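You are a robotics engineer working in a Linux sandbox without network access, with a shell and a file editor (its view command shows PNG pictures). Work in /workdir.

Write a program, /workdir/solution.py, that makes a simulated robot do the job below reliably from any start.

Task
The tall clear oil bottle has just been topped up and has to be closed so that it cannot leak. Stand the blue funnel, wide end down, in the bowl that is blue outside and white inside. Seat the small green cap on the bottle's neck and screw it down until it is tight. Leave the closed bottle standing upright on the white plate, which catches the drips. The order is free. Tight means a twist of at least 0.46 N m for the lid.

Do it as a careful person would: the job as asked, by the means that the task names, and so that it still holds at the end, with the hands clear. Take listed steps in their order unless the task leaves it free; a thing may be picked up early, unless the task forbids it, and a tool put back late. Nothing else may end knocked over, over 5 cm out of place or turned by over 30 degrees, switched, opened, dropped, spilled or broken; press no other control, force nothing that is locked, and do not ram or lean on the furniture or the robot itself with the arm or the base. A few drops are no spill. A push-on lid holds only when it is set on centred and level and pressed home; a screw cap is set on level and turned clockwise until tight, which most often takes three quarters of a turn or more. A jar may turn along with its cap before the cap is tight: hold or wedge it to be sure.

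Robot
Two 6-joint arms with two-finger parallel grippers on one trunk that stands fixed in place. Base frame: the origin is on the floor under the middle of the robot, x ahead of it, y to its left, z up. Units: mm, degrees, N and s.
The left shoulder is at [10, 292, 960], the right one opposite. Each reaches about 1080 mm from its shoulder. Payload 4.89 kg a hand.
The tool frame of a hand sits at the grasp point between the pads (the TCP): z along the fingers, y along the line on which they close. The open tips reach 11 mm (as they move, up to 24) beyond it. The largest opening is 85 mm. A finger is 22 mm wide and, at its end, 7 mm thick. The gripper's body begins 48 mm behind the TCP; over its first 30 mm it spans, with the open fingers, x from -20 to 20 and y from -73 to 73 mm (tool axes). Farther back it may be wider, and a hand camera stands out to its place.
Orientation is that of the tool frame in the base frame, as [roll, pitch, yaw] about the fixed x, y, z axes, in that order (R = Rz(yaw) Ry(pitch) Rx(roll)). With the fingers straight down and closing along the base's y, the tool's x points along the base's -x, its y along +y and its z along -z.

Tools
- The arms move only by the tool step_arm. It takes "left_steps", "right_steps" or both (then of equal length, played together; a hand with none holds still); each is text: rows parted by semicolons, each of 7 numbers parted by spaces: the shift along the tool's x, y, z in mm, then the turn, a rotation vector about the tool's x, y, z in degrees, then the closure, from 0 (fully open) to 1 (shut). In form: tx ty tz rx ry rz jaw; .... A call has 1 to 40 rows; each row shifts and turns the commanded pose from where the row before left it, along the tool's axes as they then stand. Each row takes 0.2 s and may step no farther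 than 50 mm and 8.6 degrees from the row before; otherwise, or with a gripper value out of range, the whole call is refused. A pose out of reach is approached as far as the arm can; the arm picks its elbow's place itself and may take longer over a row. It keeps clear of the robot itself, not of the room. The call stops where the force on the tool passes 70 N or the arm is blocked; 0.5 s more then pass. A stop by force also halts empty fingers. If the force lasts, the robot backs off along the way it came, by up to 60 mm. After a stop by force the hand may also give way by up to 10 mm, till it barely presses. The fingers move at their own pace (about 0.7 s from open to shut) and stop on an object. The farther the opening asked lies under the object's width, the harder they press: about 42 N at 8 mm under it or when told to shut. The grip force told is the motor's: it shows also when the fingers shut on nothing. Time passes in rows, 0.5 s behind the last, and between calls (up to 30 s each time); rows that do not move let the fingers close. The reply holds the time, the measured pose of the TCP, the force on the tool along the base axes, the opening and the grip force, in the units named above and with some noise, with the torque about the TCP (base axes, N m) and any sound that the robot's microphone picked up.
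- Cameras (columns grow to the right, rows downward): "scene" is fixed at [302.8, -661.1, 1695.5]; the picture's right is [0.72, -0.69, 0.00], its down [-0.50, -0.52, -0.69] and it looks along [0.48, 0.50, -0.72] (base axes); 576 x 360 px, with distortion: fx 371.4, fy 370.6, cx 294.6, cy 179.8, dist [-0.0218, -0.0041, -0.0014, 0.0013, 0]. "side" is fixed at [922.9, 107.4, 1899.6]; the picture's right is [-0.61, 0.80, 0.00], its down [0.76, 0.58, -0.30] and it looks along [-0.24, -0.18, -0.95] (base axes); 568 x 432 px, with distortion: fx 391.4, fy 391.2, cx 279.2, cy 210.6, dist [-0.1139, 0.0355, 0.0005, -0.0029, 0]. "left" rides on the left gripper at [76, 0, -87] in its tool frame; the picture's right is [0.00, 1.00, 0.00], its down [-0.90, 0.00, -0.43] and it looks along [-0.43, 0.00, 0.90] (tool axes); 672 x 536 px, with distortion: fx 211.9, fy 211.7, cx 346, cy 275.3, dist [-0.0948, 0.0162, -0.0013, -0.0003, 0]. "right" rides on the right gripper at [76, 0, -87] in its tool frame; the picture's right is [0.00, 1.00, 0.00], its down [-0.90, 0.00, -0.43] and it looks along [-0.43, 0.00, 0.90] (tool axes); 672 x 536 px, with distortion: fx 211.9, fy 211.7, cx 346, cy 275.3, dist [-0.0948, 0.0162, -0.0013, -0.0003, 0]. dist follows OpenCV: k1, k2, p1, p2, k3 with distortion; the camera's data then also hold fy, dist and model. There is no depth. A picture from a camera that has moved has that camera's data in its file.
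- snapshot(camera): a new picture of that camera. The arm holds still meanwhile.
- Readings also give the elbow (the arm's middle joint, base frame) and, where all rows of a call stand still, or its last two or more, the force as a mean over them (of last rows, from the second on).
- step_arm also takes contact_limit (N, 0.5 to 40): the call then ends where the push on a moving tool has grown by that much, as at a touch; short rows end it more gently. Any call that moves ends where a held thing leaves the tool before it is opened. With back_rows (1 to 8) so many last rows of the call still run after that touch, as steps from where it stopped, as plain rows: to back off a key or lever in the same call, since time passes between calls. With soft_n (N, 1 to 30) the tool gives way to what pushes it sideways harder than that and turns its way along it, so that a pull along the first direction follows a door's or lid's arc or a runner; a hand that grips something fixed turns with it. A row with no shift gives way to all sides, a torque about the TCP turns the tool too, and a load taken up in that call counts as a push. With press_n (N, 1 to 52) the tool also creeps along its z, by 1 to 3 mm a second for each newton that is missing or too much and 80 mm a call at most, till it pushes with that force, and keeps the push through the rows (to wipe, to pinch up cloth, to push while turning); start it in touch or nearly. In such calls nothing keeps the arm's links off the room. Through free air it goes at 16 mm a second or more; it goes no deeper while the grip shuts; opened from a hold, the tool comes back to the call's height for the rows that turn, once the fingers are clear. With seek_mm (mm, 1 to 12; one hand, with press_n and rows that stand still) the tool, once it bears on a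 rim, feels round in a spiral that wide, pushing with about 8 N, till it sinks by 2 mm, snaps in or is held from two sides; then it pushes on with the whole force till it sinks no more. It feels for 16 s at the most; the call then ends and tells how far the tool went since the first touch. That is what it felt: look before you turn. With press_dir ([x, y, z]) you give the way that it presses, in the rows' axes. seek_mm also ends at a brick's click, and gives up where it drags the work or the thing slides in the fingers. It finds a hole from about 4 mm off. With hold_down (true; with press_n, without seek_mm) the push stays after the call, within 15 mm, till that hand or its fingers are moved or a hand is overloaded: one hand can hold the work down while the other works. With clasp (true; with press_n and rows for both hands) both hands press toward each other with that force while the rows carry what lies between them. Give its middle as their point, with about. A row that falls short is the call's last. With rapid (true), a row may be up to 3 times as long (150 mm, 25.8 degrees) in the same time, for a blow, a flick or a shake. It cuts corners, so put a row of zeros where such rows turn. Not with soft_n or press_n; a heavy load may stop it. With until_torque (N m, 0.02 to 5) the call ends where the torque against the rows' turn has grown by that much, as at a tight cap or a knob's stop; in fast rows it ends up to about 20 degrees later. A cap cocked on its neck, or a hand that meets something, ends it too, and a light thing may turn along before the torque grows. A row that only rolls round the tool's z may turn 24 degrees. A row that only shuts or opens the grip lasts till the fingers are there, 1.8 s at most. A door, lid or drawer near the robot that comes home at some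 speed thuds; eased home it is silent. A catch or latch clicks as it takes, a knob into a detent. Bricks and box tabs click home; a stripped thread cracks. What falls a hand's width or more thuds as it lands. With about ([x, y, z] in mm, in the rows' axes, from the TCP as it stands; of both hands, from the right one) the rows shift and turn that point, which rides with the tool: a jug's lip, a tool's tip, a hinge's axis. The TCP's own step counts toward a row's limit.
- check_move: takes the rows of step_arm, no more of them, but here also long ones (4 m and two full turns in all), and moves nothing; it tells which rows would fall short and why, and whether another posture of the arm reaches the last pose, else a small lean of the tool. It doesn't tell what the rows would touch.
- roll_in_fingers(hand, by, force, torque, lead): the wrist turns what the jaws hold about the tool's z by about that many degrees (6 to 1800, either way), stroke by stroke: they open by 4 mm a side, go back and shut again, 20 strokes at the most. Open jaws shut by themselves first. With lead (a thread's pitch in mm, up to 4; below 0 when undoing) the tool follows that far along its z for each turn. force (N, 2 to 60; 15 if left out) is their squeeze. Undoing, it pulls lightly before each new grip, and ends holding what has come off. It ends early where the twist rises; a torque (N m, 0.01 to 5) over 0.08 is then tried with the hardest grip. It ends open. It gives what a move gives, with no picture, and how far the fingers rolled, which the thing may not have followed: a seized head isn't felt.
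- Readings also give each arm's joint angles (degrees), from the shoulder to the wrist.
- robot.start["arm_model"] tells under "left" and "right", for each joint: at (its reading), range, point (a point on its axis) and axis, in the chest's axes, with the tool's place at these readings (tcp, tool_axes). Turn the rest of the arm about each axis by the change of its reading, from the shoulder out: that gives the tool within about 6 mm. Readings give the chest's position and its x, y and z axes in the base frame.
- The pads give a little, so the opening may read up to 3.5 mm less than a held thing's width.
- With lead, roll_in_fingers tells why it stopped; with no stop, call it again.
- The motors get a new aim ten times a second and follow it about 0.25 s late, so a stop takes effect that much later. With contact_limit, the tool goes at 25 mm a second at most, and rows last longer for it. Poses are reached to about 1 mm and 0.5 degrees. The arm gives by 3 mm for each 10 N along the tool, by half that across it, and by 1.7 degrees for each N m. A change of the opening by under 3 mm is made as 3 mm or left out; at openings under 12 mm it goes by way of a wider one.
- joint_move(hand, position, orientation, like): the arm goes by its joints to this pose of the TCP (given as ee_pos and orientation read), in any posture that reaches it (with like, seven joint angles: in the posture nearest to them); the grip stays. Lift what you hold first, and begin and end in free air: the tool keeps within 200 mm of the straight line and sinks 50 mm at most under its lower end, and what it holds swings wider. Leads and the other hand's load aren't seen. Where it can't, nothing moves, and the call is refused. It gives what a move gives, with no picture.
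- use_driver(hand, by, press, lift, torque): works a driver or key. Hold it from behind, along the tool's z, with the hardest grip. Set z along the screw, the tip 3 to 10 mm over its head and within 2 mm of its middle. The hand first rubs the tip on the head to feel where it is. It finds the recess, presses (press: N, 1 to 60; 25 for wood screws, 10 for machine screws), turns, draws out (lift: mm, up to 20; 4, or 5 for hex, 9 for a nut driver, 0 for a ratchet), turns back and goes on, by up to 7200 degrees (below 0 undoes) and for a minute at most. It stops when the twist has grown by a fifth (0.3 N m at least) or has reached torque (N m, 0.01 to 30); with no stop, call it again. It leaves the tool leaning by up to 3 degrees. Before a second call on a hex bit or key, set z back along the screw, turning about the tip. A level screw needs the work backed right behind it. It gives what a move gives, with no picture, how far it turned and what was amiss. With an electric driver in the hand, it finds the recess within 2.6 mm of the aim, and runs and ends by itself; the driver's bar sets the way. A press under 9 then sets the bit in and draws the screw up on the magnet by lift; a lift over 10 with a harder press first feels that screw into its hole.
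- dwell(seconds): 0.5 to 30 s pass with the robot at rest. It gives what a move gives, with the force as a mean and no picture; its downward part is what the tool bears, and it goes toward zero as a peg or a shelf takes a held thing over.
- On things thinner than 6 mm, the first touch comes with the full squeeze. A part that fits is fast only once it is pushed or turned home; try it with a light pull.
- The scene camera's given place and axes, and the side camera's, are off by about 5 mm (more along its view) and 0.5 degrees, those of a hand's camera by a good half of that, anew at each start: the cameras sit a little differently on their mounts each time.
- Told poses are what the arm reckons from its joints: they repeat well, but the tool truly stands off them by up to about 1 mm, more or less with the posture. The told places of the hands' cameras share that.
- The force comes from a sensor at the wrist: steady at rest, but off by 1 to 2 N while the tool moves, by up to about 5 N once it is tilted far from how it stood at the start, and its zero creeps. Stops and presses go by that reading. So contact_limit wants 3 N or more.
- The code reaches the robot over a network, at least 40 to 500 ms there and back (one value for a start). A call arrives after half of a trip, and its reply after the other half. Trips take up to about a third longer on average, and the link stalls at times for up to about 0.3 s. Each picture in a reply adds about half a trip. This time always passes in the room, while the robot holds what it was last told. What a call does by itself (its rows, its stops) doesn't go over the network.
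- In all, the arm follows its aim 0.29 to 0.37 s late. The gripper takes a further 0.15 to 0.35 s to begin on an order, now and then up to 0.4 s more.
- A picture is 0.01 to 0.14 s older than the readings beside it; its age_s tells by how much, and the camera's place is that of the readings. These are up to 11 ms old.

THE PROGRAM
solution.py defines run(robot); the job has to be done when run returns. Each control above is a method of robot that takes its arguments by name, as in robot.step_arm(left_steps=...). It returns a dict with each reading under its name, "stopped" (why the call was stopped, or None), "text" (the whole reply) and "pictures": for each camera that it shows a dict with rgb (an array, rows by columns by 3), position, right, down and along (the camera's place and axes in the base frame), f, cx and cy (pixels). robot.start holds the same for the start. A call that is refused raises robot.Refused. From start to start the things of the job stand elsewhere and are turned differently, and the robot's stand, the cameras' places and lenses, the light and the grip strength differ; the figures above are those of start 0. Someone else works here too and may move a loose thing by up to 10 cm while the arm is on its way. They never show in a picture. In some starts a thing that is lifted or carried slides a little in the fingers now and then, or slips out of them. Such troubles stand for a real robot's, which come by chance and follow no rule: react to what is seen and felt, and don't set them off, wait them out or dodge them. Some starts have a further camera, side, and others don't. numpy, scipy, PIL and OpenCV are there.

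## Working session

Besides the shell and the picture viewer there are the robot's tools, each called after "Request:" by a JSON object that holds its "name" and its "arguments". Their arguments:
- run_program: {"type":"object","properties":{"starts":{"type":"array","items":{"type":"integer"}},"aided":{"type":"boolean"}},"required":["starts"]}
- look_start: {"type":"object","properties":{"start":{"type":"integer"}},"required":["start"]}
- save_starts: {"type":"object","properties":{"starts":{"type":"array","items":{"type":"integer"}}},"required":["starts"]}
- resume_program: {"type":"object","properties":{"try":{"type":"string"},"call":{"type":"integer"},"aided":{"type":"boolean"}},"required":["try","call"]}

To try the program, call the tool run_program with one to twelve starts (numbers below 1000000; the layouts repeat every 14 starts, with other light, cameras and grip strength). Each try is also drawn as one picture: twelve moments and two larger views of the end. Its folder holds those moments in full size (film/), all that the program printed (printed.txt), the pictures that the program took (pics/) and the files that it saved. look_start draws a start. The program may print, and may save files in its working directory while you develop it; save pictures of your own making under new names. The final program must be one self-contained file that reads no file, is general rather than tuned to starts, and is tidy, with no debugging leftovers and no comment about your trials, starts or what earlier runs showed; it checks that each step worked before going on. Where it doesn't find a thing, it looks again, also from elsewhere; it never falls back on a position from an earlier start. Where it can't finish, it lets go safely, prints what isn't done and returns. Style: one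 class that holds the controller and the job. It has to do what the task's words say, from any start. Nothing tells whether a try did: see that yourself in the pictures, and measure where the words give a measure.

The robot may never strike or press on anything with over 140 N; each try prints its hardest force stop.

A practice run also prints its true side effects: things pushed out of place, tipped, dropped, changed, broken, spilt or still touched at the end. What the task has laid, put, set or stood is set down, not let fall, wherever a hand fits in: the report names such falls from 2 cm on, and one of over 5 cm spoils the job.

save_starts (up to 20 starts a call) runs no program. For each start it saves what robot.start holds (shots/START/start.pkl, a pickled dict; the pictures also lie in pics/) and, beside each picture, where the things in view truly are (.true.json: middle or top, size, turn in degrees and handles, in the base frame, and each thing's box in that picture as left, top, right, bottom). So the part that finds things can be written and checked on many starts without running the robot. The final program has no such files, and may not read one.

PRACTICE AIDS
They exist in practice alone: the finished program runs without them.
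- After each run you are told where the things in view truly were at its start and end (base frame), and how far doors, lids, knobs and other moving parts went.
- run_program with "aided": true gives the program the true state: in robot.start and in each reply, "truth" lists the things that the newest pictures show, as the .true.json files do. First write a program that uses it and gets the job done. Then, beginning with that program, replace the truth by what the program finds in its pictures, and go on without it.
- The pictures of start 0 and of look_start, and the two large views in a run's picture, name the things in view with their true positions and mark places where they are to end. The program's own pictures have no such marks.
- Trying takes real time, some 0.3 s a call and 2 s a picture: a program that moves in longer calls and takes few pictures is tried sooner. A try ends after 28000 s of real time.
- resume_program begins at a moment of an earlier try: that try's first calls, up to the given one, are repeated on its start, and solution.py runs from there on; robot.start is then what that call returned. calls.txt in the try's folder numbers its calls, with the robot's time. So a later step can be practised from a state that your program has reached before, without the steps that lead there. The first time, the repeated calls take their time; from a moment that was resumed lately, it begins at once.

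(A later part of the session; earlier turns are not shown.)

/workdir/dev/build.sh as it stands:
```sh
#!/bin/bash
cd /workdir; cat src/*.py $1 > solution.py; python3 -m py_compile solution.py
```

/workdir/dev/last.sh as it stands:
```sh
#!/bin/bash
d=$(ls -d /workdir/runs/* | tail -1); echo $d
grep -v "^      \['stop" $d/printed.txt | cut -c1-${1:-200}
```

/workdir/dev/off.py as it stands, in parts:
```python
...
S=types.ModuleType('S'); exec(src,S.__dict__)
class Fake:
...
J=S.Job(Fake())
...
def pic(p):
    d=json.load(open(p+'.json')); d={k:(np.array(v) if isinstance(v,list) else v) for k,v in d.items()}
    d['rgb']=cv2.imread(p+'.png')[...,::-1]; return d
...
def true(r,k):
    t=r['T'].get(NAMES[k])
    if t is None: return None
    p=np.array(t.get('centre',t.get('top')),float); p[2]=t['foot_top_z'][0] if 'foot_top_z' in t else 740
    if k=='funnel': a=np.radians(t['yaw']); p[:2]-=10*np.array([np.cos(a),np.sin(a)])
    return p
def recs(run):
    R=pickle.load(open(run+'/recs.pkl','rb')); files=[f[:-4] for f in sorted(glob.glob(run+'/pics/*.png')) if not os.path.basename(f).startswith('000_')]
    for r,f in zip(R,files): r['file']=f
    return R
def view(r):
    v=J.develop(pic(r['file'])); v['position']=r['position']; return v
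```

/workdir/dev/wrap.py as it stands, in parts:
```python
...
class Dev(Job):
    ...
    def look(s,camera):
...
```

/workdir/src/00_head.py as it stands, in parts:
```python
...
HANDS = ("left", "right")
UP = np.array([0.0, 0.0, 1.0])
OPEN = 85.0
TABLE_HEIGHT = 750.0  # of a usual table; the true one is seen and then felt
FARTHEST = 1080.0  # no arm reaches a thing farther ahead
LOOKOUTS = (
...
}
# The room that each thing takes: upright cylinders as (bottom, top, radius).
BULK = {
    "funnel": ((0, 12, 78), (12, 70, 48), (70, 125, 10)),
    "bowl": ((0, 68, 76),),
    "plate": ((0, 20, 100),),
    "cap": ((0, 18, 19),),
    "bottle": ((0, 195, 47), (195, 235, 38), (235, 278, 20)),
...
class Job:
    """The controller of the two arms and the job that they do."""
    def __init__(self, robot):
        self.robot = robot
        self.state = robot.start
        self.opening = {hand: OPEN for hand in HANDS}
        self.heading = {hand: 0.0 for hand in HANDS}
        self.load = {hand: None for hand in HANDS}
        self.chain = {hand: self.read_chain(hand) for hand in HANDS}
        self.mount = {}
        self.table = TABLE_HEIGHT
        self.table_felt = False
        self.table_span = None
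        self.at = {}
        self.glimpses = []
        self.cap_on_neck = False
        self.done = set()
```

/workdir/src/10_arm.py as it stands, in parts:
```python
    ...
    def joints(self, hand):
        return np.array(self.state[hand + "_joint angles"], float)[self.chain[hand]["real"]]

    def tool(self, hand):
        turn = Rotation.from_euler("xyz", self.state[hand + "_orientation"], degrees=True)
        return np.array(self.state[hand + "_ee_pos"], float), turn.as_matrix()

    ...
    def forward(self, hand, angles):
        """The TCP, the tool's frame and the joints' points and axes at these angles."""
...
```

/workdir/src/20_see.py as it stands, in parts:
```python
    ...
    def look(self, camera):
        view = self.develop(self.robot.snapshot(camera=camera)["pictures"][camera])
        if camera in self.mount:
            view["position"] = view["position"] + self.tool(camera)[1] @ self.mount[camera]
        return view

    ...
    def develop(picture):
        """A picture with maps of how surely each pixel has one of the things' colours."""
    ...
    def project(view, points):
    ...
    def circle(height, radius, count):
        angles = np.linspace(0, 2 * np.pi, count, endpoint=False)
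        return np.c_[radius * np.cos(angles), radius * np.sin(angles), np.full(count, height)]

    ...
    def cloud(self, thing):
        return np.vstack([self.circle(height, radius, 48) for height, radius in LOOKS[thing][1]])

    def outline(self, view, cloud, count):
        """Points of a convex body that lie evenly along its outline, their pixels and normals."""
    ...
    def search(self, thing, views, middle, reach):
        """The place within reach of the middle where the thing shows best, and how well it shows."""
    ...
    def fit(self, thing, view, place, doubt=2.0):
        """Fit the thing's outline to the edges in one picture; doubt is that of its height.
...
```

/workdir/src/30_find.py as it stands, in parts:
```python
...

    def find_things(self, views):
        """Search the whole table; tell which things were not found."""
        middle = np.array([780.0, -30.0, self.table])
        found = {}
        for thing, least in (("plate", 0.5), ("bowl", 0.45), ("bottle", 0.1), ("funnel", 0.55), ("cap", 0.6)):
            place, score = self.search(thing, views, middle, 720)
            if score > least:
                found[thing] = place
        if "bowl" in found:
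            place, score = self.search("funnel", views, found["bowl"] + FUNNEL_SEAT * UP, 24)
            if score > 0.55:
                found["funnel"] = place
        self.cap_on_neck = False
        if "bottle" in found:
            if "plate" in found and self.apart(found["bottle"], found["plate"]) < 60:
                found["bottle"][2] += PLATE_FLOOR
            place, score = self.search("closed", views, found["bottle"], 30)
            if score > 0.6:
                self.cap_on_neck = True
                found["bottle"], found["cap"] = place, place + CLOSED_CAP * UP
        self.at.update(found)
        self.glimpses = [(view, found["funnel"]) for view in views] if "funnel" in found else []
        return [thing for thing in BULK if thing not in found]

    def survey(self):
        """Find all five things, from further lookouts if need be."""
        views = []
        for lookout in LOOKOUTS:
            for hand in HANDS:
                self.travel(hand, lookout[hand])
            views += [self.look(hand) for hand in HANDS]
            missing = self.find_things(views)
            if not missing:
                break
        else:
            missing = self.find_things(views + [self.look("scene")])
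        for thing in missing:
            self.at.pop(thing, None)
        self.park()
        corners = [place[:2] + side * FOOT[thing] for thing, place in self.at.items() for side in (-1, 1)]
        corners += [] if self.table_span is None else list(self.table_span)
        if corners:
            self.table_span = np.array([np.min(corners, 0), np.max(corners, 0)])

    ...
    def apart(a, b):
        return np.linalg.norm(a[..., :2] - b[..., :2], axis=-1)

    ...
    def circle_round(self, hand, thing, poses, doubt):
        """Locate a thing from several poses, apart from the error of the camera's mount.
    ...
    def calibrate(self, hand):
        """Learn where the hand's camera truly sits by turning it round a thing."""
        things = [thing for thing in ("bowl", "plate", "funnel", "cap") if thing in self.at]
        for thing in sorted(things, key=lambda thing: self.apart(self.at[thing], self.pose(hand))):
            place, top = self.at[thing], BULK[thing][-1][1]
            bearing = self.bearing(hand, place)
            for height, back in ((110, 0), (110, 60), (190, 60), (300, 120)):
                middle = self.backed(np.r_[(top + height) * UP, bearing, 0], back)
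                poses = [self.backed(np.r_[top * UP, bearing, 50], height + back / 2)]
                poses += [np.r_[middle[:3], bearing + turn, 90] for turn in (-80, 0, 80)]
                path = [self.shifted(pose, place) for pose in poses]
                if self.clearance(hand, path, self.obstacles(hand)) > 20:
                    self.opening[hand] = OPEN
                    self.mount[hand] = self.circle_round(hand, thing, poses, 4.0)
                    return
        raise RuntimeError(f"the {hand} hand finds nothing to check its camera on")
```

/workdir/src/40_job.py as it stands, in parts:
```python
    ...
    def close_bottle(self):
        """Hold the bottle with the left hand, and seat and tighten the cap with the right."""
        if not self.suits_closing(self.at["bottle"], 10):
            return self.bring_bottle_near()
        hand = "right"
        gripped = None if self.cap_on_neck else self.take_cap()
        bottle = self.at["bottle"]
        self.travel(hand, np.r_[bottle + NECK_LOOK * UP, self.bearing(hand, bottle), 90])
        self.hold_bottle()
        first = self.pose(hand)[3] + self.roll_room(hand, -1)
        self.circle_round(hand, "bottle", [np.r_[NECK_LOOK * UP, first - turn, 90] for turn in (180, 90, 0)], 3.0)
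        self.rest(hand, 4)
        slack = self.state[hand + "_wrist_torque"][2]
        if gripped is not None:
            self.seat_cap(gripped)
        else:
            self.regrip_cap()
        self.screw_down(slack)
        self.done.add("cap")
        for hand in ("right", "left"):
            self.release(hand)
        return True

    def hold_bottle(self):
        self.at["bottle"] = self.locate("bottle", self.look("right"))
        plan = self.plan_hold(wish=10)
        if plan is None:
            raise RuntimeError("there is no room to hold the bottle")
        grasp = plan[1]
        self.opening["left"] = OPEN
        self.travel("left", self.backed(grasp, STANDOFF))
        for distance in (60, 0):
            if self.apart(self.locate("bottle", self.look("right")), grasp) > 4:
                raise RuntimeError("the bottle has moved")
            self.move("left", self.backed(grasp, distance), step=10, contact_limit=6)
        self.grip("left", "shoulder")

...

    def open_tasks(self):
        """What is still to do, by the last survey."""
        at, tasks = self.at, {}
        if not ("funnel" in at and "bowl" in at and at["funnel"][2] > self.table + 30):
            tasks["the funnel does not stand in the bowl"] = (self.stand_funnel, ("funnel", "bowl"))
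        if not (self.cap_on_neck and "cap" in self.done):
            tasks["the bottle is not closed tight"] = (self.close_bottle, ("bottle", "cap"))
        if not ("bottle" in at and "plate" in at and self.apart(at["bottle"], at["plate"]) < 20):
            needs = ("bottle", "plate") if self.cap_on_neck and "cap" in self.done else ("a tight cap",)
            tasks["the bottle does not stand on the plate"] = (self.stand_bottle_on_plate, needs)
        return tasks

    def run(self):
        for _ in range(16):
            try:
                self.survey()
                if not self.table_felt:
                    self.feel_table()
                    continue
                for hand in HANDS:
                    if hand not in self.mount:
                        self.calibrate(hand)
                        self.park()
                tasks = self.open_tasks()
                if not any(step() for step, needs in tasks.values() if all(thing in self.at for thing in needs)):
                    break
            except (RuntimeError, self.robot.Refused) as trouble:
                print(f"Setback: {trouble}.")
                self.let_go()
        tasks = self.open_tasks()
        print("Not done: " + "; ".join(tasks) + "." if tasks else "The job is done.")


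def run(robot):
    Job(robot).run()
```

View /tmp/a.png

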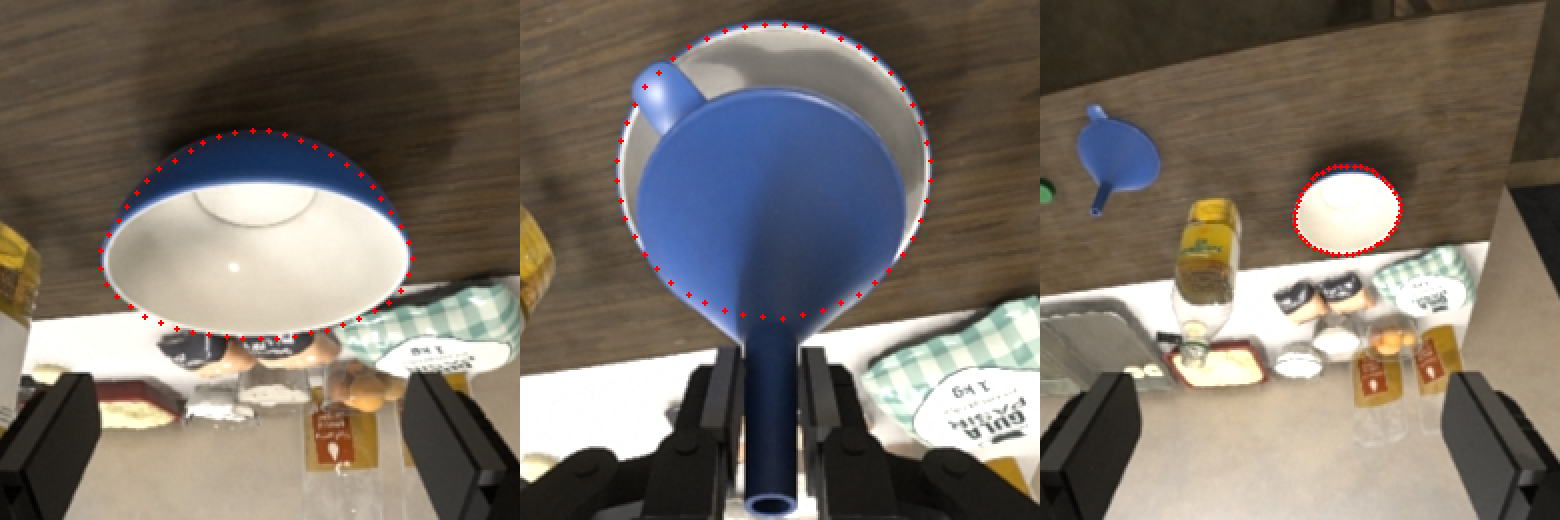

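Request:
{"name": "run_program", "arguments": {"starts": [0], "aided": true}}

```text
start 0: the program crashed; ended at 264 s after 110 calls; force stops 0; side effects: oil bottle/cap is still touched; picture: runs/013_start0/film.png
truly, at the start (base frame, mm): funnel middle [743.0, -54.0, 802.0], turned -180.0 degrees; glaze bowl top [869.0, 254.0, 748.0], turned -9.0 degrees; sunflower oil bottle middle [890.0, 46.0, 876.0], turned -94.0 degrees; plate top [758.0, -462.0, 746.0], turned 70.0 degrees
truly, at the end (base frame, mm): funnel middle [869.0, 254.0, 861.0], turned -157.0 degrees; glaze bowl top [869.0, 254.0, 748.0], turned -9.0 degrees; sunflower oil bottle middle [792.0, -64.0, 876.0], turned -105.0 degrees; plate top [758.0, -462.0, 746.0], turned 70.0 degrees; lid middle [788.0, -67.0, 1086.0], turned -81.0 degrees
3] True [0.4, 0.2, -7.4]
185 survey plate[-2.  0.] bottle[-3. -2.] cap[-1.5 -1. ] missing ['funnel', 'bowl'] on neck False | funnel:[878.2 257.9 798. ] yaw -157.0 tilt 1 bottle tilt 0
193 survey plate[-2.  0.] bottle[-3. -2.] cap[-1.5  0.5] missing ['funnel', 'bowl'] on neck False | funnel:[878.2 257.9 798. ] yaw -157.0 tilt 1 bottle tilt 0
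204 survey plate[-2.  0.] bottle[-3. -2.] cap[-1.5  0.5] missing ['funnel', 'bowl'] on neck False | funnel:[878.2 257.9 798. ] yaw -157.0 tilt 1 bottle tilt 0
204 survey plate[-2.  0.] bottle[-3. -2.] cap[-1.5  0.5] missing ['funnel', 'bowl'] on neck False | funnel:[878.2 257.9 798. ] yaw -157.0 tilt 1 bottle tilt 0
233   locate cap [0.  2.2 0.2] q 1.00 look 34
239   locate cap [0.6 2.1 0.2] q 1.00 look 35
245   locate cap [0.3 2.3 0.2] q 1.00 look 36
245 round right cap err [0.2 1.9 0.2] mount [ 0.2 -0.3  0.1]
247   locate cap [0.4 2.4 0.2] q 1.00 look 37
256 grip right cap 36.3 41.2 [ 780.8 -198.2  765.5   17.4   90.2]
256 cap in hand [ 2.4  2.4 22.1] q 0.74 true [ 0.9 -0.3 25.5] 0
263   locate bottle [-0.4  1.2  0.2] q 0.46 look 39
Traceback (most recent call last):
  File "solution.py", line 1035, in run
    t=time.process_time(); Dev(robot).run(); print('cpu %.0f'%(time.process_time()-t))
                           ~~~~~~~~~~~~~~^^
  File "solution.py", line 959, in run
    if not any(step() for step, needs in tasks.values() if all(thing in self.at for thing in needs)):
           ~~~^^^^^^^^^^^^^^^^^^^^^^^^^^^^^^^^^^^^^^^^^^^^^^^^^^^^^^^^^^^^^^^^^^^^^^^^^^^^^^^^^^^^^^
  File "solution.py", line 959, in <genexpr>
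    if not any(step() for step, needs in tasks.values() if all(thing in self.at for thing in needs)):
               ~~~~^^
  File "solution.py", line 800, in close_bottle
    self.hold_bottle()
    ~~~~~~~~~~~~~~~~^^
  File "solution.py", line 822, in hold_bottle
    self.travel("left", self.backed(grasp, STANDOFF))
                        ~~~~~~~~~~~^^^^^^^^^^^^^^^^^
  File "solution.py", line 115, in backed
    return self.shifted(pose, -distance * self.frame(pose)[:, 2])
                                          ~~~~~~~~~~^^^^^^
  File "solution.py", line 106, in frame
    heading, pitch = np.radians(pose[3:5])
    ^^^^^^^^^^^^^^
ValueError: not enough values to unpack (expected 2, got 0)
```

```bash
cd /workdir && dev/last.sh | sed -n 1,45p; cat > /tmp/t6.py <<'E'
import sys; sys.path.insert(0,'/workdir/dev')
from off import *
R=recs('runs/013_start0'); J.table=740; out=[]
for r in R:
    if r['cam']=='right' and any(c in r['caller'] for c in ('circle_round','cap_in_hand','take_cap')):
        v=J.develop(pic(r['file'])); tcp,F=r['tool']; t=true(r,'cap')
        p,q=J.fit('cap',v,t,0.3)
        print(r['n'],r['caller'][-1],tcp,'cam in tool',F.T@(v['position']-tcp),'true',t,'err',p-t,'tool frame err',F.T@(p-t),'tilt',np.degrees(F[:2,2]),q)
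        c=J.project(v,t+[0,0,9]).round().astype(int)
        im=cv2.resize(v['rgb'][c[1]-50:c[1]+50,c[0]-50:c[0]+50,::-1],None,fx=4,fy=4,interpolation=cv2.INTER_CUBIC)
        for x,y in J.outline(v,J.cloud('cap')+t,32)[1]: cv2.circle(im,(int(round((x-c[0]+50+.5)*4-.5)),int(round((y-c[1]+50+.5)*4-.5))),1,(0,0,255),-1)
        out.append(im)
cv2.imwrite('/tmp/a.png',np.vstack([np.hstack(out[0:4]),np.hstack(out[5:9])]))
E
python3 /tmp/t6.py
```

```text
/workdir/runs/013_start0
4 survey plate[-8.  6.] bowl[-17.  -5.] bottle[-14. -10.] funnel[-9.  0.] cap[nan nan] missing [] on neck False | funnel:[753. -54. 740.] yaw -180.0 tilt 0 bottle tilt 0
20 table 740.2
25 survey plate[-5. -3.] bowl[-8. -2.] bottle[-5. -1.] funnel[-3. -3.] cap[nan nan] missing [] on neck False | funnel:[753. -54. 740.] yaw -180.0 tilt 0 bottle tilt 0
34   locate bowl [-7.3  0.9  0.2] q 0.78 look 5
38   locate bowl [-1.3  3.7  0.2] q 1.00 look 6
42   locate bowl [-5.   0.1  0.2] q 1.00 look 7
46   locate bowl [-1.8 -4.4  0.2] q 1.00 look 8
46 round left bowl err [-0.8 -0.3  0.2] mount [-3.8  0.5  0.3]
54   locate cap [ 0.4 -0.8  0.2] q 1.00 look 9
58   locate cap [-2.3  1.6  0.2] q 1.00 look 10
62   locate cap [-0.1 -0.3  0.2] q 1.00 look 11
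66   locate cap [2.9 1.7 0.2] q 1.00 look 12
66 round right cap err [0.3 2.1 0.2] mount [ 0.1  2.5 -2.1]
71 close_in funnel left [750.  -57.  845.2 -34.7  75. ]
75   locate funnel [-1.8 -0.1  0.2] q 0.88 look 13
79   locate funnel [-1.4 -0.4  0.2] q 0.86 look 14
82 tab 180 true -180.0
86 grip left spout 18.0 41.9 [751.9 -53.8 844.8 -34.7  74.8]
93   locate bowl [-1.7 -0.2  0.2] q 0.54 look 15
95   locate bowl [-2.  -0.3  0.2] q 0.59 look 16
97   locate bowl [-1.8 -0.1  0.2] q 0.56 look 17
97 lined up; foot err [-3.1 -0.3  5.3] funnel:[878.2 257.9 831. ] yaw -157.0 tilt 0 bowl:[869. 254. 740.] yaw -9.0 tilt None
102 touch left [877.6 257.6 903.2 -11.7  75.1] True [-0.3, -1.2, -0.3]
111 survey plate[-2.  0.] bowl[-1.8 -0.1] bottle[-2. -1.] funnel[-0.6 -0.3] cap[-1.5 -1. ] missing ['funnel', 'bowl'] on neck False | funnel:[878.2 257.9 798. ] yaw -157.0 tilt 1 bottle tilt 0
119 survey plate[-2.  0.] bowl[-1.8 -0.1] bottle[-2. -1.] funnel[-0.6 -0.3] cap[-1.5  0.5] missing ['funnel', 'bowl'] on neck False | funnel:[878.2 257.9 798. ] yaw -157.0 tilt 1 bottle tilt 0
130 survey plate[-2.  0.] bowl[-1.8 -0.1] bottle[-2. -4.] funnel[-0.6 -0.3] cap[-1.5  0.5] missing ['funnel', 'bowl'] on neck False | funnel:[878.2 257.9 798. ] yaw -157.0 tilt 1 bottle tilt 0
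130 survey plate[-2.  0.] bowl[-1.8 -0.1] bottle[-2. -4.] funnel[-0.6 -0.3] cap[-1.5  0.5] missing ['funnel', 'bowl'] on neck False | funnel:[878.2 257.9 798. ] yaw -157.0 tilt 1 bottle tilt 0
155 close_in bottle left [ 888.    42.  1002.2  -24.5   55. ]
158   locate bottle [-1.6 -0.3  0.2] q 0.68 look 25
161   locate bottle [-1.2 -0.3  0.2] q 0.50 look 26
169 grip left neck 32.8 41.8 [ 888.1   45.  1002.9  -24.6   54.8]
176 touch left [ 792.3  -62.5 1005.6  -33.1   55.3] True [0.4, 0.2, -7.4]
185 survey plate[-2.  0.] bottle[-3. -2.] cap[-1.5 -1. ] missing ['funnel', 'bowl'] on neck False | funnel:[878.2 257.9 798. ] yaw -157.0 tilt 1 bottle tilt 0
193 survey plate[-2.  0.] bottle[-3. -2.] cap[-1.5  0.5] missing ['funnel', 'bowl'] on neck False | funnel:[878.2 257.9 798. ] yaw -157.0 tilt 1 bottle tilt 0
204 survey plate[-2.  0.] bottle[-3. -2.] cap[-1.5  0.5] missing ['funnel', 'bowl'] on neck False | funnel:[878.2 257.9 798. ] yaw -157.0 tilt 1 bottle tilt 0
204 survey plate[-2.  0.] bottle[-3. -2.] cap[-1.5  0.5] missing ['funnel', 'bowl'] on neck False | funnel:[878.2 257.9 798. ] yaw -157.0 tilt 1 bottle tilt 0
233   locate cap [0.  2.2 0.2] q 1.00 look 34
239   locate cap [0.6 2.1 0.2] q 1.00 look 35
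245   locate cap [0.3 2.3 0.2] q 1.00 look 36
245 round right cap err [0.2 1.9 0.2] mount [ 0.2 -0.3  0.1]
247   locate cap [0.4 2.4 0.2] q 1.00 look 37
256 grip right cap 36.3 41.2 [ 780.8 -198.2  765.5   17.4   90.2]
256 cap in hand [ 2.4  2.4 22.1] q 0.74 true [ 0.9 -0.3 25.5] 0
263   locate bottle [-0.4  1.2  0.2] q 0.46 look 39
9 circle_round [ 708.8 -223.8  842.1] cam in tool [ 76.3   1.3 -86.1] true [ 780. -200.  740.] err [ 0.7 -0.7 -0. ] tool frame err [-0.4 -0.9  0.3] tilt [35.1 10.5] 1.0
10 circle_round [ 776.9 -202.9  868.1] cam in tool [ 77.7   1.1 -86.6] true [ 780. -200.  740.] err [-2.2  1.6  0. ] tool frame err [ 2.4 -1.3 -0. ] tilt [0.2 0.1] 1.0
11 circle_round [ 776.7 -203.   868.1] cam in tool [ 75.5   2.  -86.9] true [ 780. -200.  740.] err [-0.  -0.3 -0. ] tool frame err [ 0.1 -0.2  0. ] tilt [-0.2  0. ] 1.0
12 circle_round [ 777.1 -202.6  868.1] cam in tool [ 74.7  -0.8 -86.8] true [ 780. -200.  740.] err [2.9 1.7 0. ] tool frame err [-1.4 -3.1  0. ] tilt [-0.   0.1] 1.0
34 circle_round [ 779.3 -198.4  830.7] cam in tool [ 75.1   0.8 -86.8] true [ 780. -200.  740.] err [2.  0.5 0. ] tool frame err [-1.2 -1.6 -0. ] tilt [ 0.1 -0. ] 1.0
35 circle_round [ 778.3 -200.1  830.2] cam in tool [ 77.2   1.7 -86.4] true [ 780. -200.  740.] err [-1.5  0.4 -0. ] tool frame err [ 1.4 -0.5  0. ] tilt [-0.1 -0.1] 1.0
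36 circle_round [ 778.2 -200.   830.3] cam in tool [ 75.6   1.6 -86.9] true [ 780. -200.  740.] err [ 0.3 -0.3 -0. ] tool frame err [-0.2 -0.4 -0. ] tilt [-0.1  0.2] 1.0
37 take_cap [ 780.4 -197.9  790. ] cam in tool [ 75.6   1.7 -86.6] true [ 780. -200.  740.] err [ 0.1 -0.2 -0. ] tool frame err [-0.  -0.3  0. ] tilt [ 0.2 -0.1] 1.0
38 cap_in_hand [ 780.8 -198.2  765.5] cam in tool [ 75.7   1.8 -86.7] true [ 780. -199.  740.] err [-0.3 -0.1  0. ] tool frame err [ 0.3  0.  -0. ] tilt [-0.  -0.5] 0.7395833333333334
```

View /tmp/a.png

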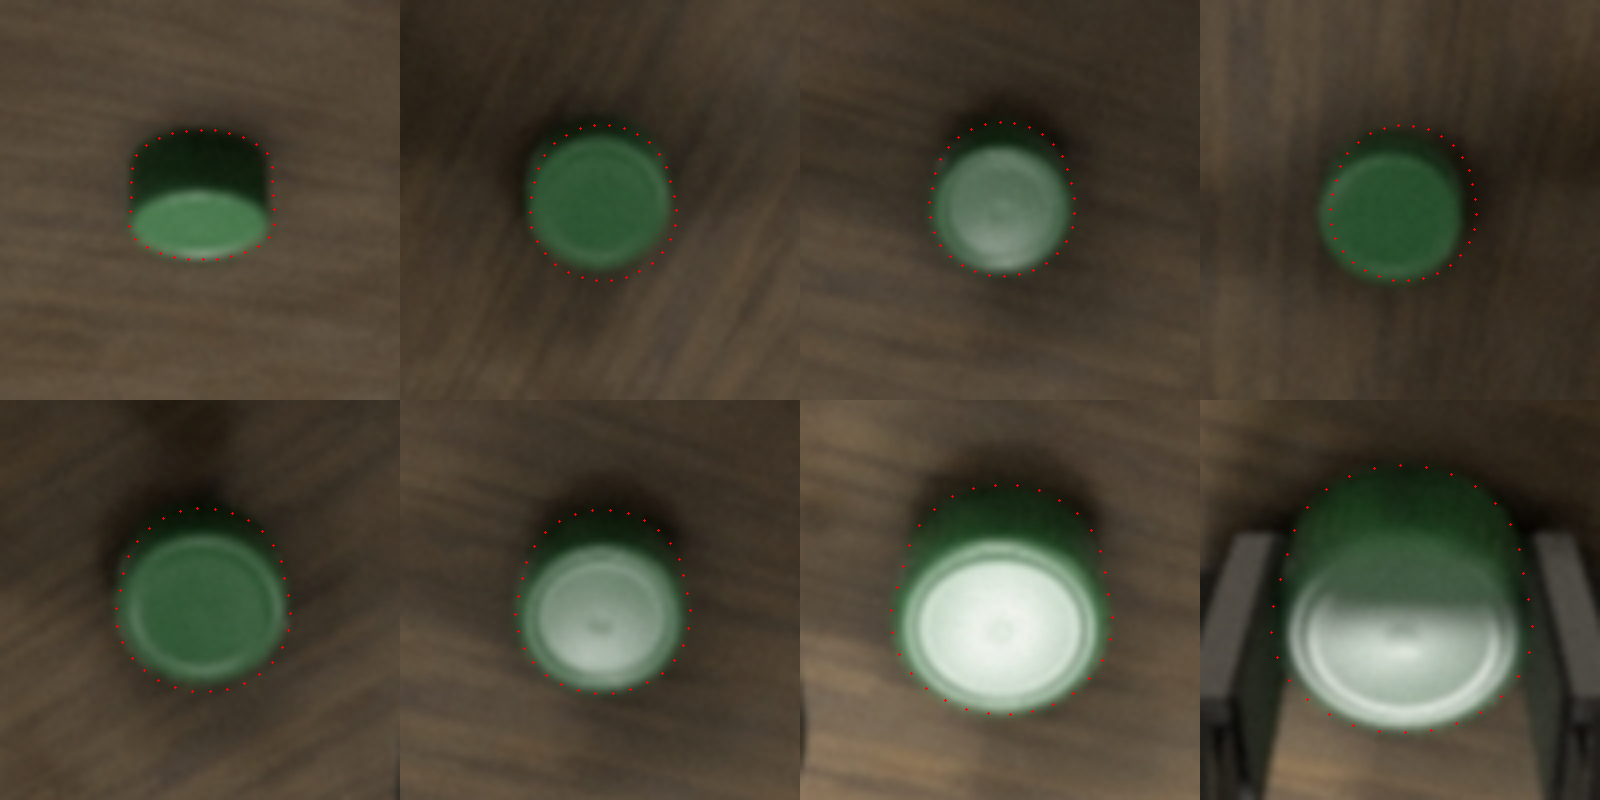

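```bash
cd /workdir && cat > /tmp/t7.py <<'E'
import sys; sys.path.insert(0,'/workdir/dev')
from off import *
from scipy.spatial.transform import Rotation as Ro
np.set_printoptions(precision=2)
R=recs('runs/013_start0')
for cam in ('left','right'):
  A0=None
  for r in R:
    if r['cam']==cam:
        v=pic(r['file']); tcp,F=r['tool']
        A=F.T@np.array([v['right'],v['down'],v['along']]).T
        if A0 is None: A0=A
        print(cam,r['n'],tcp,'world off',v['position']-tcp-F@[76,0,-87],'rot',Ro.from_matrix(A@A0.T).as_rotvec(degrees=True))
for n in range(0,12):
    s=Fake(n).start
    for cam in ('left','right'):
        v=s['pictures'][cam]; F=Ro.from_euler('xyz',s[cam+'_orientation'],degrees=True).as_matrix()
        print(n,cam,F.T@(np.array(v['position'])-s[cam+'_ee_pos']),F.T@v['along'],F.T@v['right'],v['f'])
E
python3 /tmp/t7.py
```

```text
left 1 [ 559.7  230.1 1230.5] world off [-1.17  0.   -1.84] rot [ 0. -0. -0.]
left 3 [ 560.1  230.  1230.1] world off [-1.47 -0.2  -1.54] rot [ 0.01 -0.01  0.02]
left 5 [791.3 265.4 892. ] world off [-0.66  0.12 -2.09] rot [-0.03 -0.01 -0.01]
left 6 [861.  252.3 918.4] world off [-1.17 -0.07 -1.56] rot [-0.08  0.1  -0.06]
left 7 [860.9 251.9 918.6] world off [-1.08 -0.01 -1.7 ] rot [-0.08  0.09  0.07]
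left 8 [861.6 252.1 918.9] world off [-1.36 -0.18 -1.6 ] rot [-0.08  0.05  0.16]
left 13 [727.7 -43.  943.3] world off [-1.34  0.18 -1.53] rot [-0.02  0.05  0.06]
left 14 [740.  -46.8 898. ] world off [-0.81  0.48 -1.67] rot [-0.03  0.04 -0.02]
left 15 [868.  253.8 936.2] world off [-0.84  0.   -1.89] rot [-0.07  0.06  0.07]
left 16 [877.  256.2 936.2] world off [-1.    0.22 -1.93] rot [-0.05  0.07  0.05]
left 17 [877.2 257.8 935.9] world off [-1.    0.32 -1.63] rot [-0.05  0.07  0.05]
left 18 [ 560.6  229.5 1230.5] world off [-1.13  0.1  -1.8 ] rot [0.05 0.05 0.04]
left 20 [ 700.7  329.3 1170.9] world off [-0.93  0.18 -1.66] rot [ 0.05  0.07 -0.  ]
left 22 [ 639.7  130.  1170.7] world off [-1.35 -0.17 -1.58] rot [-0.06 -0.01 -0.05]
left 25 [ 835.4   65.8 1085.9] world off [-1.15  0.17 -2.47] rot [ 0.09 -0.18  0.02]
left 26 [ 860.1   58.7 1047.1] world off [-0.72 -0.11 -1.68] rot [-0.01  0.    0.01]
left 27 [ 560.4  229.9 1230.3] world off [-0.99 -0.13 -1.55] rot [-0.06  0.06 -0.02]
left 29 [ 699.   330.5 1170.3] world off [-0.84  0.02 -1.83] rot [ 0.01  0.07 -0.03]
left 31 [ 641.3  129.6 1170. ] world off [-1.3   0.2  -1.69] rot [-0.01  0.03 -0.03]
right 2 [ 560.1 -260.7 1229.8] world off [-0.41  2.   -0.62] rot [-0. -0.  0.]
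right 4 [ 558.6 -259.4 1230.1] world off [ 0.24  2.   -0.35] rot [ 0.01  0.21 -0.  ]
right 9 [ 708.8 -223.8  842.1] world off [-0.03  1.33 -0.89] rot [-0.08  0.1   0.1 ]
right 10 [ 776.9 -202.9  868.1] world off [ 0.24  2.   -0.4 ] rot [-0.06  0.11 -0.09]
right 11 [ 776.7 -203.   868.1] world off [-0.08  2.02 -0.06] rot [0.02 0.15 0.08]
right 12 [ 777.1 -202.6  868.1] world off [ 0.65  1.4  -0.17] rot [-0.06  0.1  -0.13]
right 19 [ 559.9 -260.  1229.9] world off [ 0.01  1.74 -0.56] rot [ 0.03  0.13 -0.04]
right 21 [ 700.1 -339.6 1169.9] world off [-0.03  1.82 -0.77] rot [0.1  0.09 0.06]
right 23 [ 640.2 -169.2 1170.3] world off [ 0.1   1.04 -0.36] rot [-0.18  0.21 -0.12]
right 28 [ 560.  -260.4 1230.2] world off [ 0.11  1.97 -0.44] rot [0.05 0.08 0.01]
right 30 [ 699.7 -340.2 1169.8] world off [-0.08  1.93 -0.38] rot [0.12 0.01 0.1 ]
right 32 [ 639.5 -170.1 1171.1] world off [ 0.25  1.21 -0.28] rot [-0.19  0.28 -0.07]
right 34 [ 779.3 -198.4  830.7] world off [-0.43  1.15 -0.2 ] rot [ 0.18  0.09 -0.02]
right 35 [ 778.3 -200.1  830.2] world off [-0.07  2.09 -0.6 ] rot [-0.    0.09 -0.01]
right 36 [ 778.2 -200.   830.3] world off [-0.11  1.61 -0.1 ] rot [-0.04  0.08  0.04]
right 37 [ 780.4 -197.9  790. ] world off [-0.14  1.72 -0.43] rot [-0.    0.11  0.02]
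right 38 [ 780.8 -198.2  765.5] world off [-0.24  1.81 -0.36] rot [-0.06  0.12 -0.05]
right 39 [ 789.   -66.2 1102.5] world off [ 0.31  1.53 -0.5 ] rot [-0.01  0.31  0.02]
0 left [ 76.8   0.1 -85.7] [-0.43 -0.    0.9 ] [-0.  1. -0.] 211.9
0 right [ 76.25   1.5  -86.53] [-0.43 -0.    0.9 ] [-0.  1. -0.] 211.9
1 left [ 75.8   -0.58 -85.4 ] [-0.43  0.    0.9 ] [-0.  1. -0.] 211.9
1 right [ 77.55  -0.8  -86.56] [-0.43 -0.    0.9 ] [-0.  1. -0.] 211.9
2 left [ 76.1  -0.5 -85.5] [-0.43  0.    0.9 ] [0. 1. 0.] 211.9
2 right [ 77.6  -0.5 -86.7] [-0.43 -0.    0.9 ] [0. 1. 0.] 211.9
3 left [ 75.5  -0.6 -84.9] [-0.43  0.    0.9 ] [0. 1. 0.] 211.9
3 right [ 77.6   -1.44 -86.7 ] [-0.43  0.    0.9 ] [ 0.  1. -0.] 211.9
4 left [ 75.8   0.9 -85.7] [-0.43 -0.    0.9 ] [0. 1. 0.] 211.9
4 right [ 75.2  -0.7 -86.3] [-0.43 -0.    0.9 ] [-0.  1. -0.] 211.9
5 left [ 75.25  -0.46 -85.27] [-0.43  0.    0.9 ] [0. 1. 0.] 211.9
5 right [ 77.2  -1.7 -86.2] [-0.43 -0.    0.9 ] [-0.  1.  0.] 211.9
6 left [ 77.1  -0.6 -85.3] [-0.43 -0.    0.9 ] [-0.  1.  0.] 211.9
6 right [ 77.15   1.5  -86.63] [-0.43 -0.    0.9 ] [-0.  1. -0.] 211.9
7 left [ 75.95   0.08 -85.7 ] [-0.43  0.    0.9 ] [0. 1. 0.] 211.9
7 right [ 76.15  -1.33 -86.63] [-0.43 -0.    0.9 ] [0. 1. 0.] 211.9
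8 left [ 76.2    0.17 -85.9 ] [-0.43  0.    0.9 ] [0. 1. 0.] 211.9
8 right [ 75.2  -0.7 -86.8] [-0.43  0.    0.9 ] [ 0.  1. -0.] 211.9
9 left [ 75.2  -0.4 -85.4] [-0.43 -0.    0.9 ] [-0.  1. -0.] 211.9
9 right [ 77.35  -1.35 -86.93] [-0.43 -0.    0.9 ] [-0.  1.  0.] 211.9
10 left [ 77.15  -0.1  -85.37] [-0.43 -0.    0.9 ] [-0.  1. -0.] 211.9
10 right [ 76.5    1.33 -86.4 ] [-0.43 -0.    0.9 ] [-0.  1.  0.] 211.9
11 left [ 75.5   -0.03 -85.3 ] [-0.43 -0.    0.9 ] [-0.  1.  0.] 211.9
11 right [ 76.45  -1.7  -86.43] [-0.43 -0.    0.9 ] [-0.  1.  0.] 211.9
```

```bash
cd /workdir && cat > /tmp/t8.py <<'E'
import sys; sys.path.insert(0,'/workdir/dev')
from off import *
np.set_printoptions(precision=2)
R=recs('runs/013_start0')
for cam in ('left','right'):
  A=[];b=[]
  for r in R:
    if r['cam']==cam:
        v=pic(r['file']); tcp,F=r['tool']; A.append(np.c_[np.eye(3),F]); b.append(v['position']-tcp)
  A=np.vstack(A);b=np.ravel(b); x=np.linalg.lstsq(A,b,rcond=None)[0]; print(cam,x,np.std(A@x-b))
# joint based FK versus ee_pos
for n in range(8):
    j=S.Job(Fake(n))
    for h in S.HANDS:
        v=j.state['pictures'][h]; tcp,F=j.tool(h)
        print(n,h,'fk-ee',j.forward(h,j.joints(h))[0]-tcp,'cam-ee',np.array(v['position'])-tcp-F@[76,0,-87], 'model tcp-ee',j.chain[h]['tcp']-tcp)
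E
python3 /tmp/t8.py
```

```text
left [ -1.03  -0.12  -1.46  76.21   0.18 -86.76] 0.19870786222416928
right [  0.34   1.68  -0.33  76.39   0.1  -87.  ] 0.23713376174092557
0 left fk-ee [ 0.26  0.07 -0.56] cam-ee [-0.8  0.1 -1.3] model tcp-ee [0.2 0.  0. ]
0 right fk-ee [ 0.01 -0.03 -0.51] cam-ee [-0.25  1.5  -0.47] model tcp-ee [ 0.  -0.2 -0.3]
1 left fk-ee [0.52 0.26 0.28] cam-ee [ 0.2  -0.58 -1.6 ] model tcp-ee [ 0.2  0.2 -0.2]
1 right fk-ee [0.28 0.09 0.02] cam-ee [-1.55 -0.8  -0.43] model tcp-ee [ 0.4  0.2 -0.2]
2 left fk-ee [-0.48  0.03 -0.22] cam-ee [-0.1 -0.5 -1.5] model tcp-ee [ 0.   0.3 -0.2]
2 right fk-ee [0.04 0.32 0.75] cam-ee [-1.6 -0.5 -0.3] model tcp-ee [-0.1  0.1  0.2]
3 left fk-ee [0.33 0.42 0.42] cam-ee [ 0.5 -0.6 -2.1] model tcp-ee [0. 0. 0.]
3 right fk-ee [ 0.18 -0.48  0.25] cam-ee [-1.6  -1.43 -0.3 ] model tcp-ee [ 0.1 -0.3  0.1]
4 left fk-ee [-0.11  0.17 -0.45] cam-ee [ 0.2  0.9 -1.3] model tcp-ee [-0.2  0.1  0. ]
4 right fk-ee [-0.37  0.27  0.1 ] cam-ee [ 0.8 -0.7 -0.7] model tcp-ee [-0.1  0.1 -0.1]
5 left fk-ee [0.06 0.15 0.02] cam-ee [ 0.75 -0.45 -1.73] model tcp-ee [ 0.  -0.1  0. ]
5 right fk-ee [0.21 0.01 0.1 ] cam-ee [-1.2 -1.7 -0.8] model tcp-ee [ 0.  -0.  -0.3]
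6 left fk-ee [-0.12 -0.39  0.  ] cam-ee [-1.1 -0.6 -1.7] model tcp-ee [ 0.2 -0.1  0. ]
6 right fk-ee [ 0.63 -0.46  0.1 ] cam-ee [-1.15  1.5  -0.37] model tcp-ee [ 0.3 -0.2  0.3]
7 left fk-ee [-0.23 -0.23  0.53] cam-ee [ 0.05  0.08 -1.3 ] model tcp-ee [-0.1  0.3  0. ]
7 right fk-ee [ 0.11  0.34 -0.32] cam-ee [-0.15 -1.33 -0.37] model tcp-ee [ 0.3  0.1 -0.2]
```

```bash
cd /workdir && python3 - <<'E'
p='src/00_head.py'; s=open(p).read()
s=s.replace('''        self.mount = {}
''','''        self.mount = {hand: np.array(CAMERA) for hand in HANDS}
        self.calibrated = set()
''').replace('''OPEN = 85.0
''','''OPEN = 85.0
CAMERA = (76.0, 0.0, -87.0)  # a hand camera's nominal place, in the tool's axes
''')
open(p,'w').write(s)
p='src/20_see.py'; s=open(p).read()
s=s.replace('''        if camera in self.mount:
            view["position"] = view["position"] + self.tool(camera)[1] @ self.mount[camera]
''','''        if camera in HANDS:
            tcp, frame = self.tool(camera)
            view["position"] = tcp + frame @ self.mount[camera]
''')
open(p,'w').write(s)
p='src/30_find.py'; s=open(p).read()
s=s.replace('''                    self.mount[hand] = self.circle_round(hand, thing, poses, 4.0)
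''','''                    self.mount[hand] = self.mount[hand] + self.circle_round(hand, thing, poses, 4.0)
                    self.calibrated.add(hand)
''')
open(p,'w').write(s)
p='src/40_job.py'; s=open(p).read()
s=s.replace("if hand not in self.mount:","if hand not in self.calibrated:").replace("        grasp = plan[1]\n","        grasp = plan[1][0]\n")
open(p,'w').write(s)
E
cat > /tmp/t9.py <<'E'
import sys; sys.path.insert(0,'/workdir/dev')
from off import *
R=recs('runs/013_start0'); J.table=740
mid=np.array([780,-30,740.])
for ns in ((1,2),(3,4),(18,19),(20,21),(22,23),(27,28)):
    V=[view(R[n-1]) for n in ns]; t=true(R[ns[0]-1],'bowl')
    for sh in ('bowl','filled'):
        p,sc=J.search(sh,V,mid,720); print(ns,sh,p-t,round(sc,2),end=' | ')
    p,sc=J.search('funnel',V,t+[0,0,58],24); print('funnel in bowl',p-t,round(sc,2),end=' ')
    p,sc=J.search('funnel',V,mid,720); print('on table',p-t,round(sc,2))
import cv2
cv2.imwrite('/tmp/a.png',np.hstack([cv2.resize(view(R[n-1])['rgb'][80:400,140:560,::-1],None,fx=2,fy=2) for n in (18,19)]))
E
python3 /tmp/t9.py
```

```text
(1, 2) bowl [-8. -2.  0.] 0.9 | (1, 2) filled [-5. -2.  0.] 0.86 | funnel in bowl [-36. -36.  58.] 0.0 on table [-119. -311.    0.] 0.89
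(3, 4) bowl [-8. -2.  0.] 0.91 | (3, 4) filled [-5. -2.  0.] 0.84 | funnel in bowl [-36. -36.  58.] 0.0 on table [-119. -311.    0.] 0.89
(18, 19) bowl [-137. -677.    0.] 0.43 | (18, 19) filled [-5.  1.  0.] 0.7 | funnel in bowl [ 6.  3. 58.] 0.83 on table [16. 19.  0.] 0.43
(20, 21) bowl [166.  61.   0.] 0.38 | (20, 21) filled [-2.  4.  0.] 0.72 | funnel in bowl [ 9.  6. 58.] 0.83 on table [37. -2.  0.] 0.5
(22, 23) bowl [-149. -674.    0.] 0.39 | (22, 23) filled [-5.  1.  0.] 0.81 | funnel in bowl [ 9.  6. 58.] 0.88 on table [58. 28.  0.] 0.43
(27, 28) bowl [-134. -677.    0.] 0.44 | (27, 28) filled [-5.  1.  0.] 0.74 | funnel in bowl [ 6.  6. 58.] 0.84 on table [16. 19.  0.] 0.45
```

View /tmp/a.png

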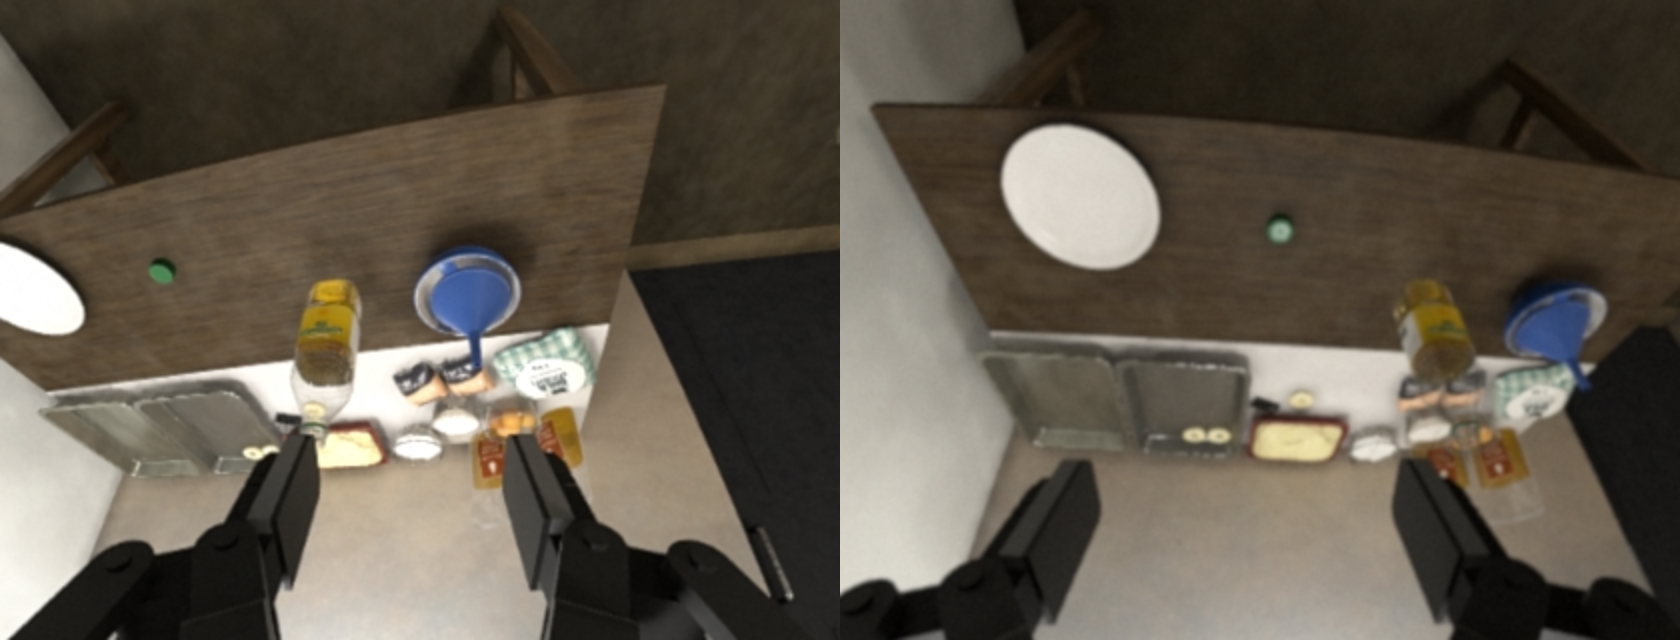

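```bash
cd /workdir && python3 - <<'E'
p='src/30_find.py'; s=open(p).read()
old=s[s.index('    def find_things('):s.index('        if "bowl" in found:')]
new='''    def find_things(self, views):
        """Search for each thing near where it last was, then all over; tell which were not found."""
        found = {}
        for thing, least in SURE.items():
            areas = [(self.at[thing], 130)] if thing in self.at else []
            for middle, reach in areas + [((780, -30), 720)]:
                place, score = self.search("filled" if thing == "bowl" else thing, views,
                                           np.r_[middle[:2], self.table], reach)
                if score > least:
                    found[thing] = place
                    break
'''
s=s.replace(old,new)
s=s.replace('''            missing = self.find_things(views)
            if not missing:
                break
        else:
            missing = self.find_things(views + [self.look("scene")])
        for thing in missing:
            self.at.pop(thing, None)
''','''            self.missing = self.find_things(views)
            if not self.missing:
                break
        else:
            self.missing = self.find_things(views + [self.look("scene")])
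''')
open(p,'w').write(s)
p='src/00_head.py'; s=open(p).read()
s=s.replace('''# The room that''','''SURE = {"plate": 0.5, "bowl": 0.5, "bottle": 0.1, "funnel": 0.6, "cap": 0.6}  # least match
# The room that''').replace('''        self.glimpses = []
''','''        self.missing = list(BULK)
        self.glimpses = []
''')
open(p,'w').write(s)
p='src/40_job.py'; s=open(p).read()
old=s[s.index('    def open_tasks('):s.index('    def run(self)')]
new='''    def open_tasks(self):
        """What is still to do by the last survey, each with its step and whether that can begin."""
        def seen(*things):
            return not set(things) & set(self.missing)

        tasks, closed = {}, self.cap_on_neck and self.tight
        if not (seen("funnel", "bowl") and self.at["funnel"][2] > self.table + 30):
            tasks["the funnel does not stand in the bowl"] = (self.stand_funnel, seen("funnel", "bowl"))
        if not closed:
            tasks["the bottle is not closed tight"] = (self.close_bottle, seen("bottle", "cap"))
        if not (seen("bottle", "plate") and self.apart(self.at["bottle"], self.at["plate"]) < 20):
            tasks["the bottle does not stand on the plate"] = (self.stand_bottle_on_plate,
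                                                               closed and seen("bottle", "plate"))
        return tasks

'''
s=s.replace(old,new)
s=s.replace('''                tasks = self.open_tasks()
                if not any(step() for step, needs in tasks.values() if all(thing in self.at for thing in needs)):
''','''                if not any(step() for step, ready in self.open_tasks().values() if ready):
''').replace('self.done.add("cap")','self.tight = True')
open(p,'w').write(s)
p='src/00_head.py'; s=open(p).read()
s=s.replace("        self.done = set()\n","        self.tight = False\n"); open(p,'w').write(s)
E
dev/build.sh dev/wrap.py
```

```text
(no output)
```

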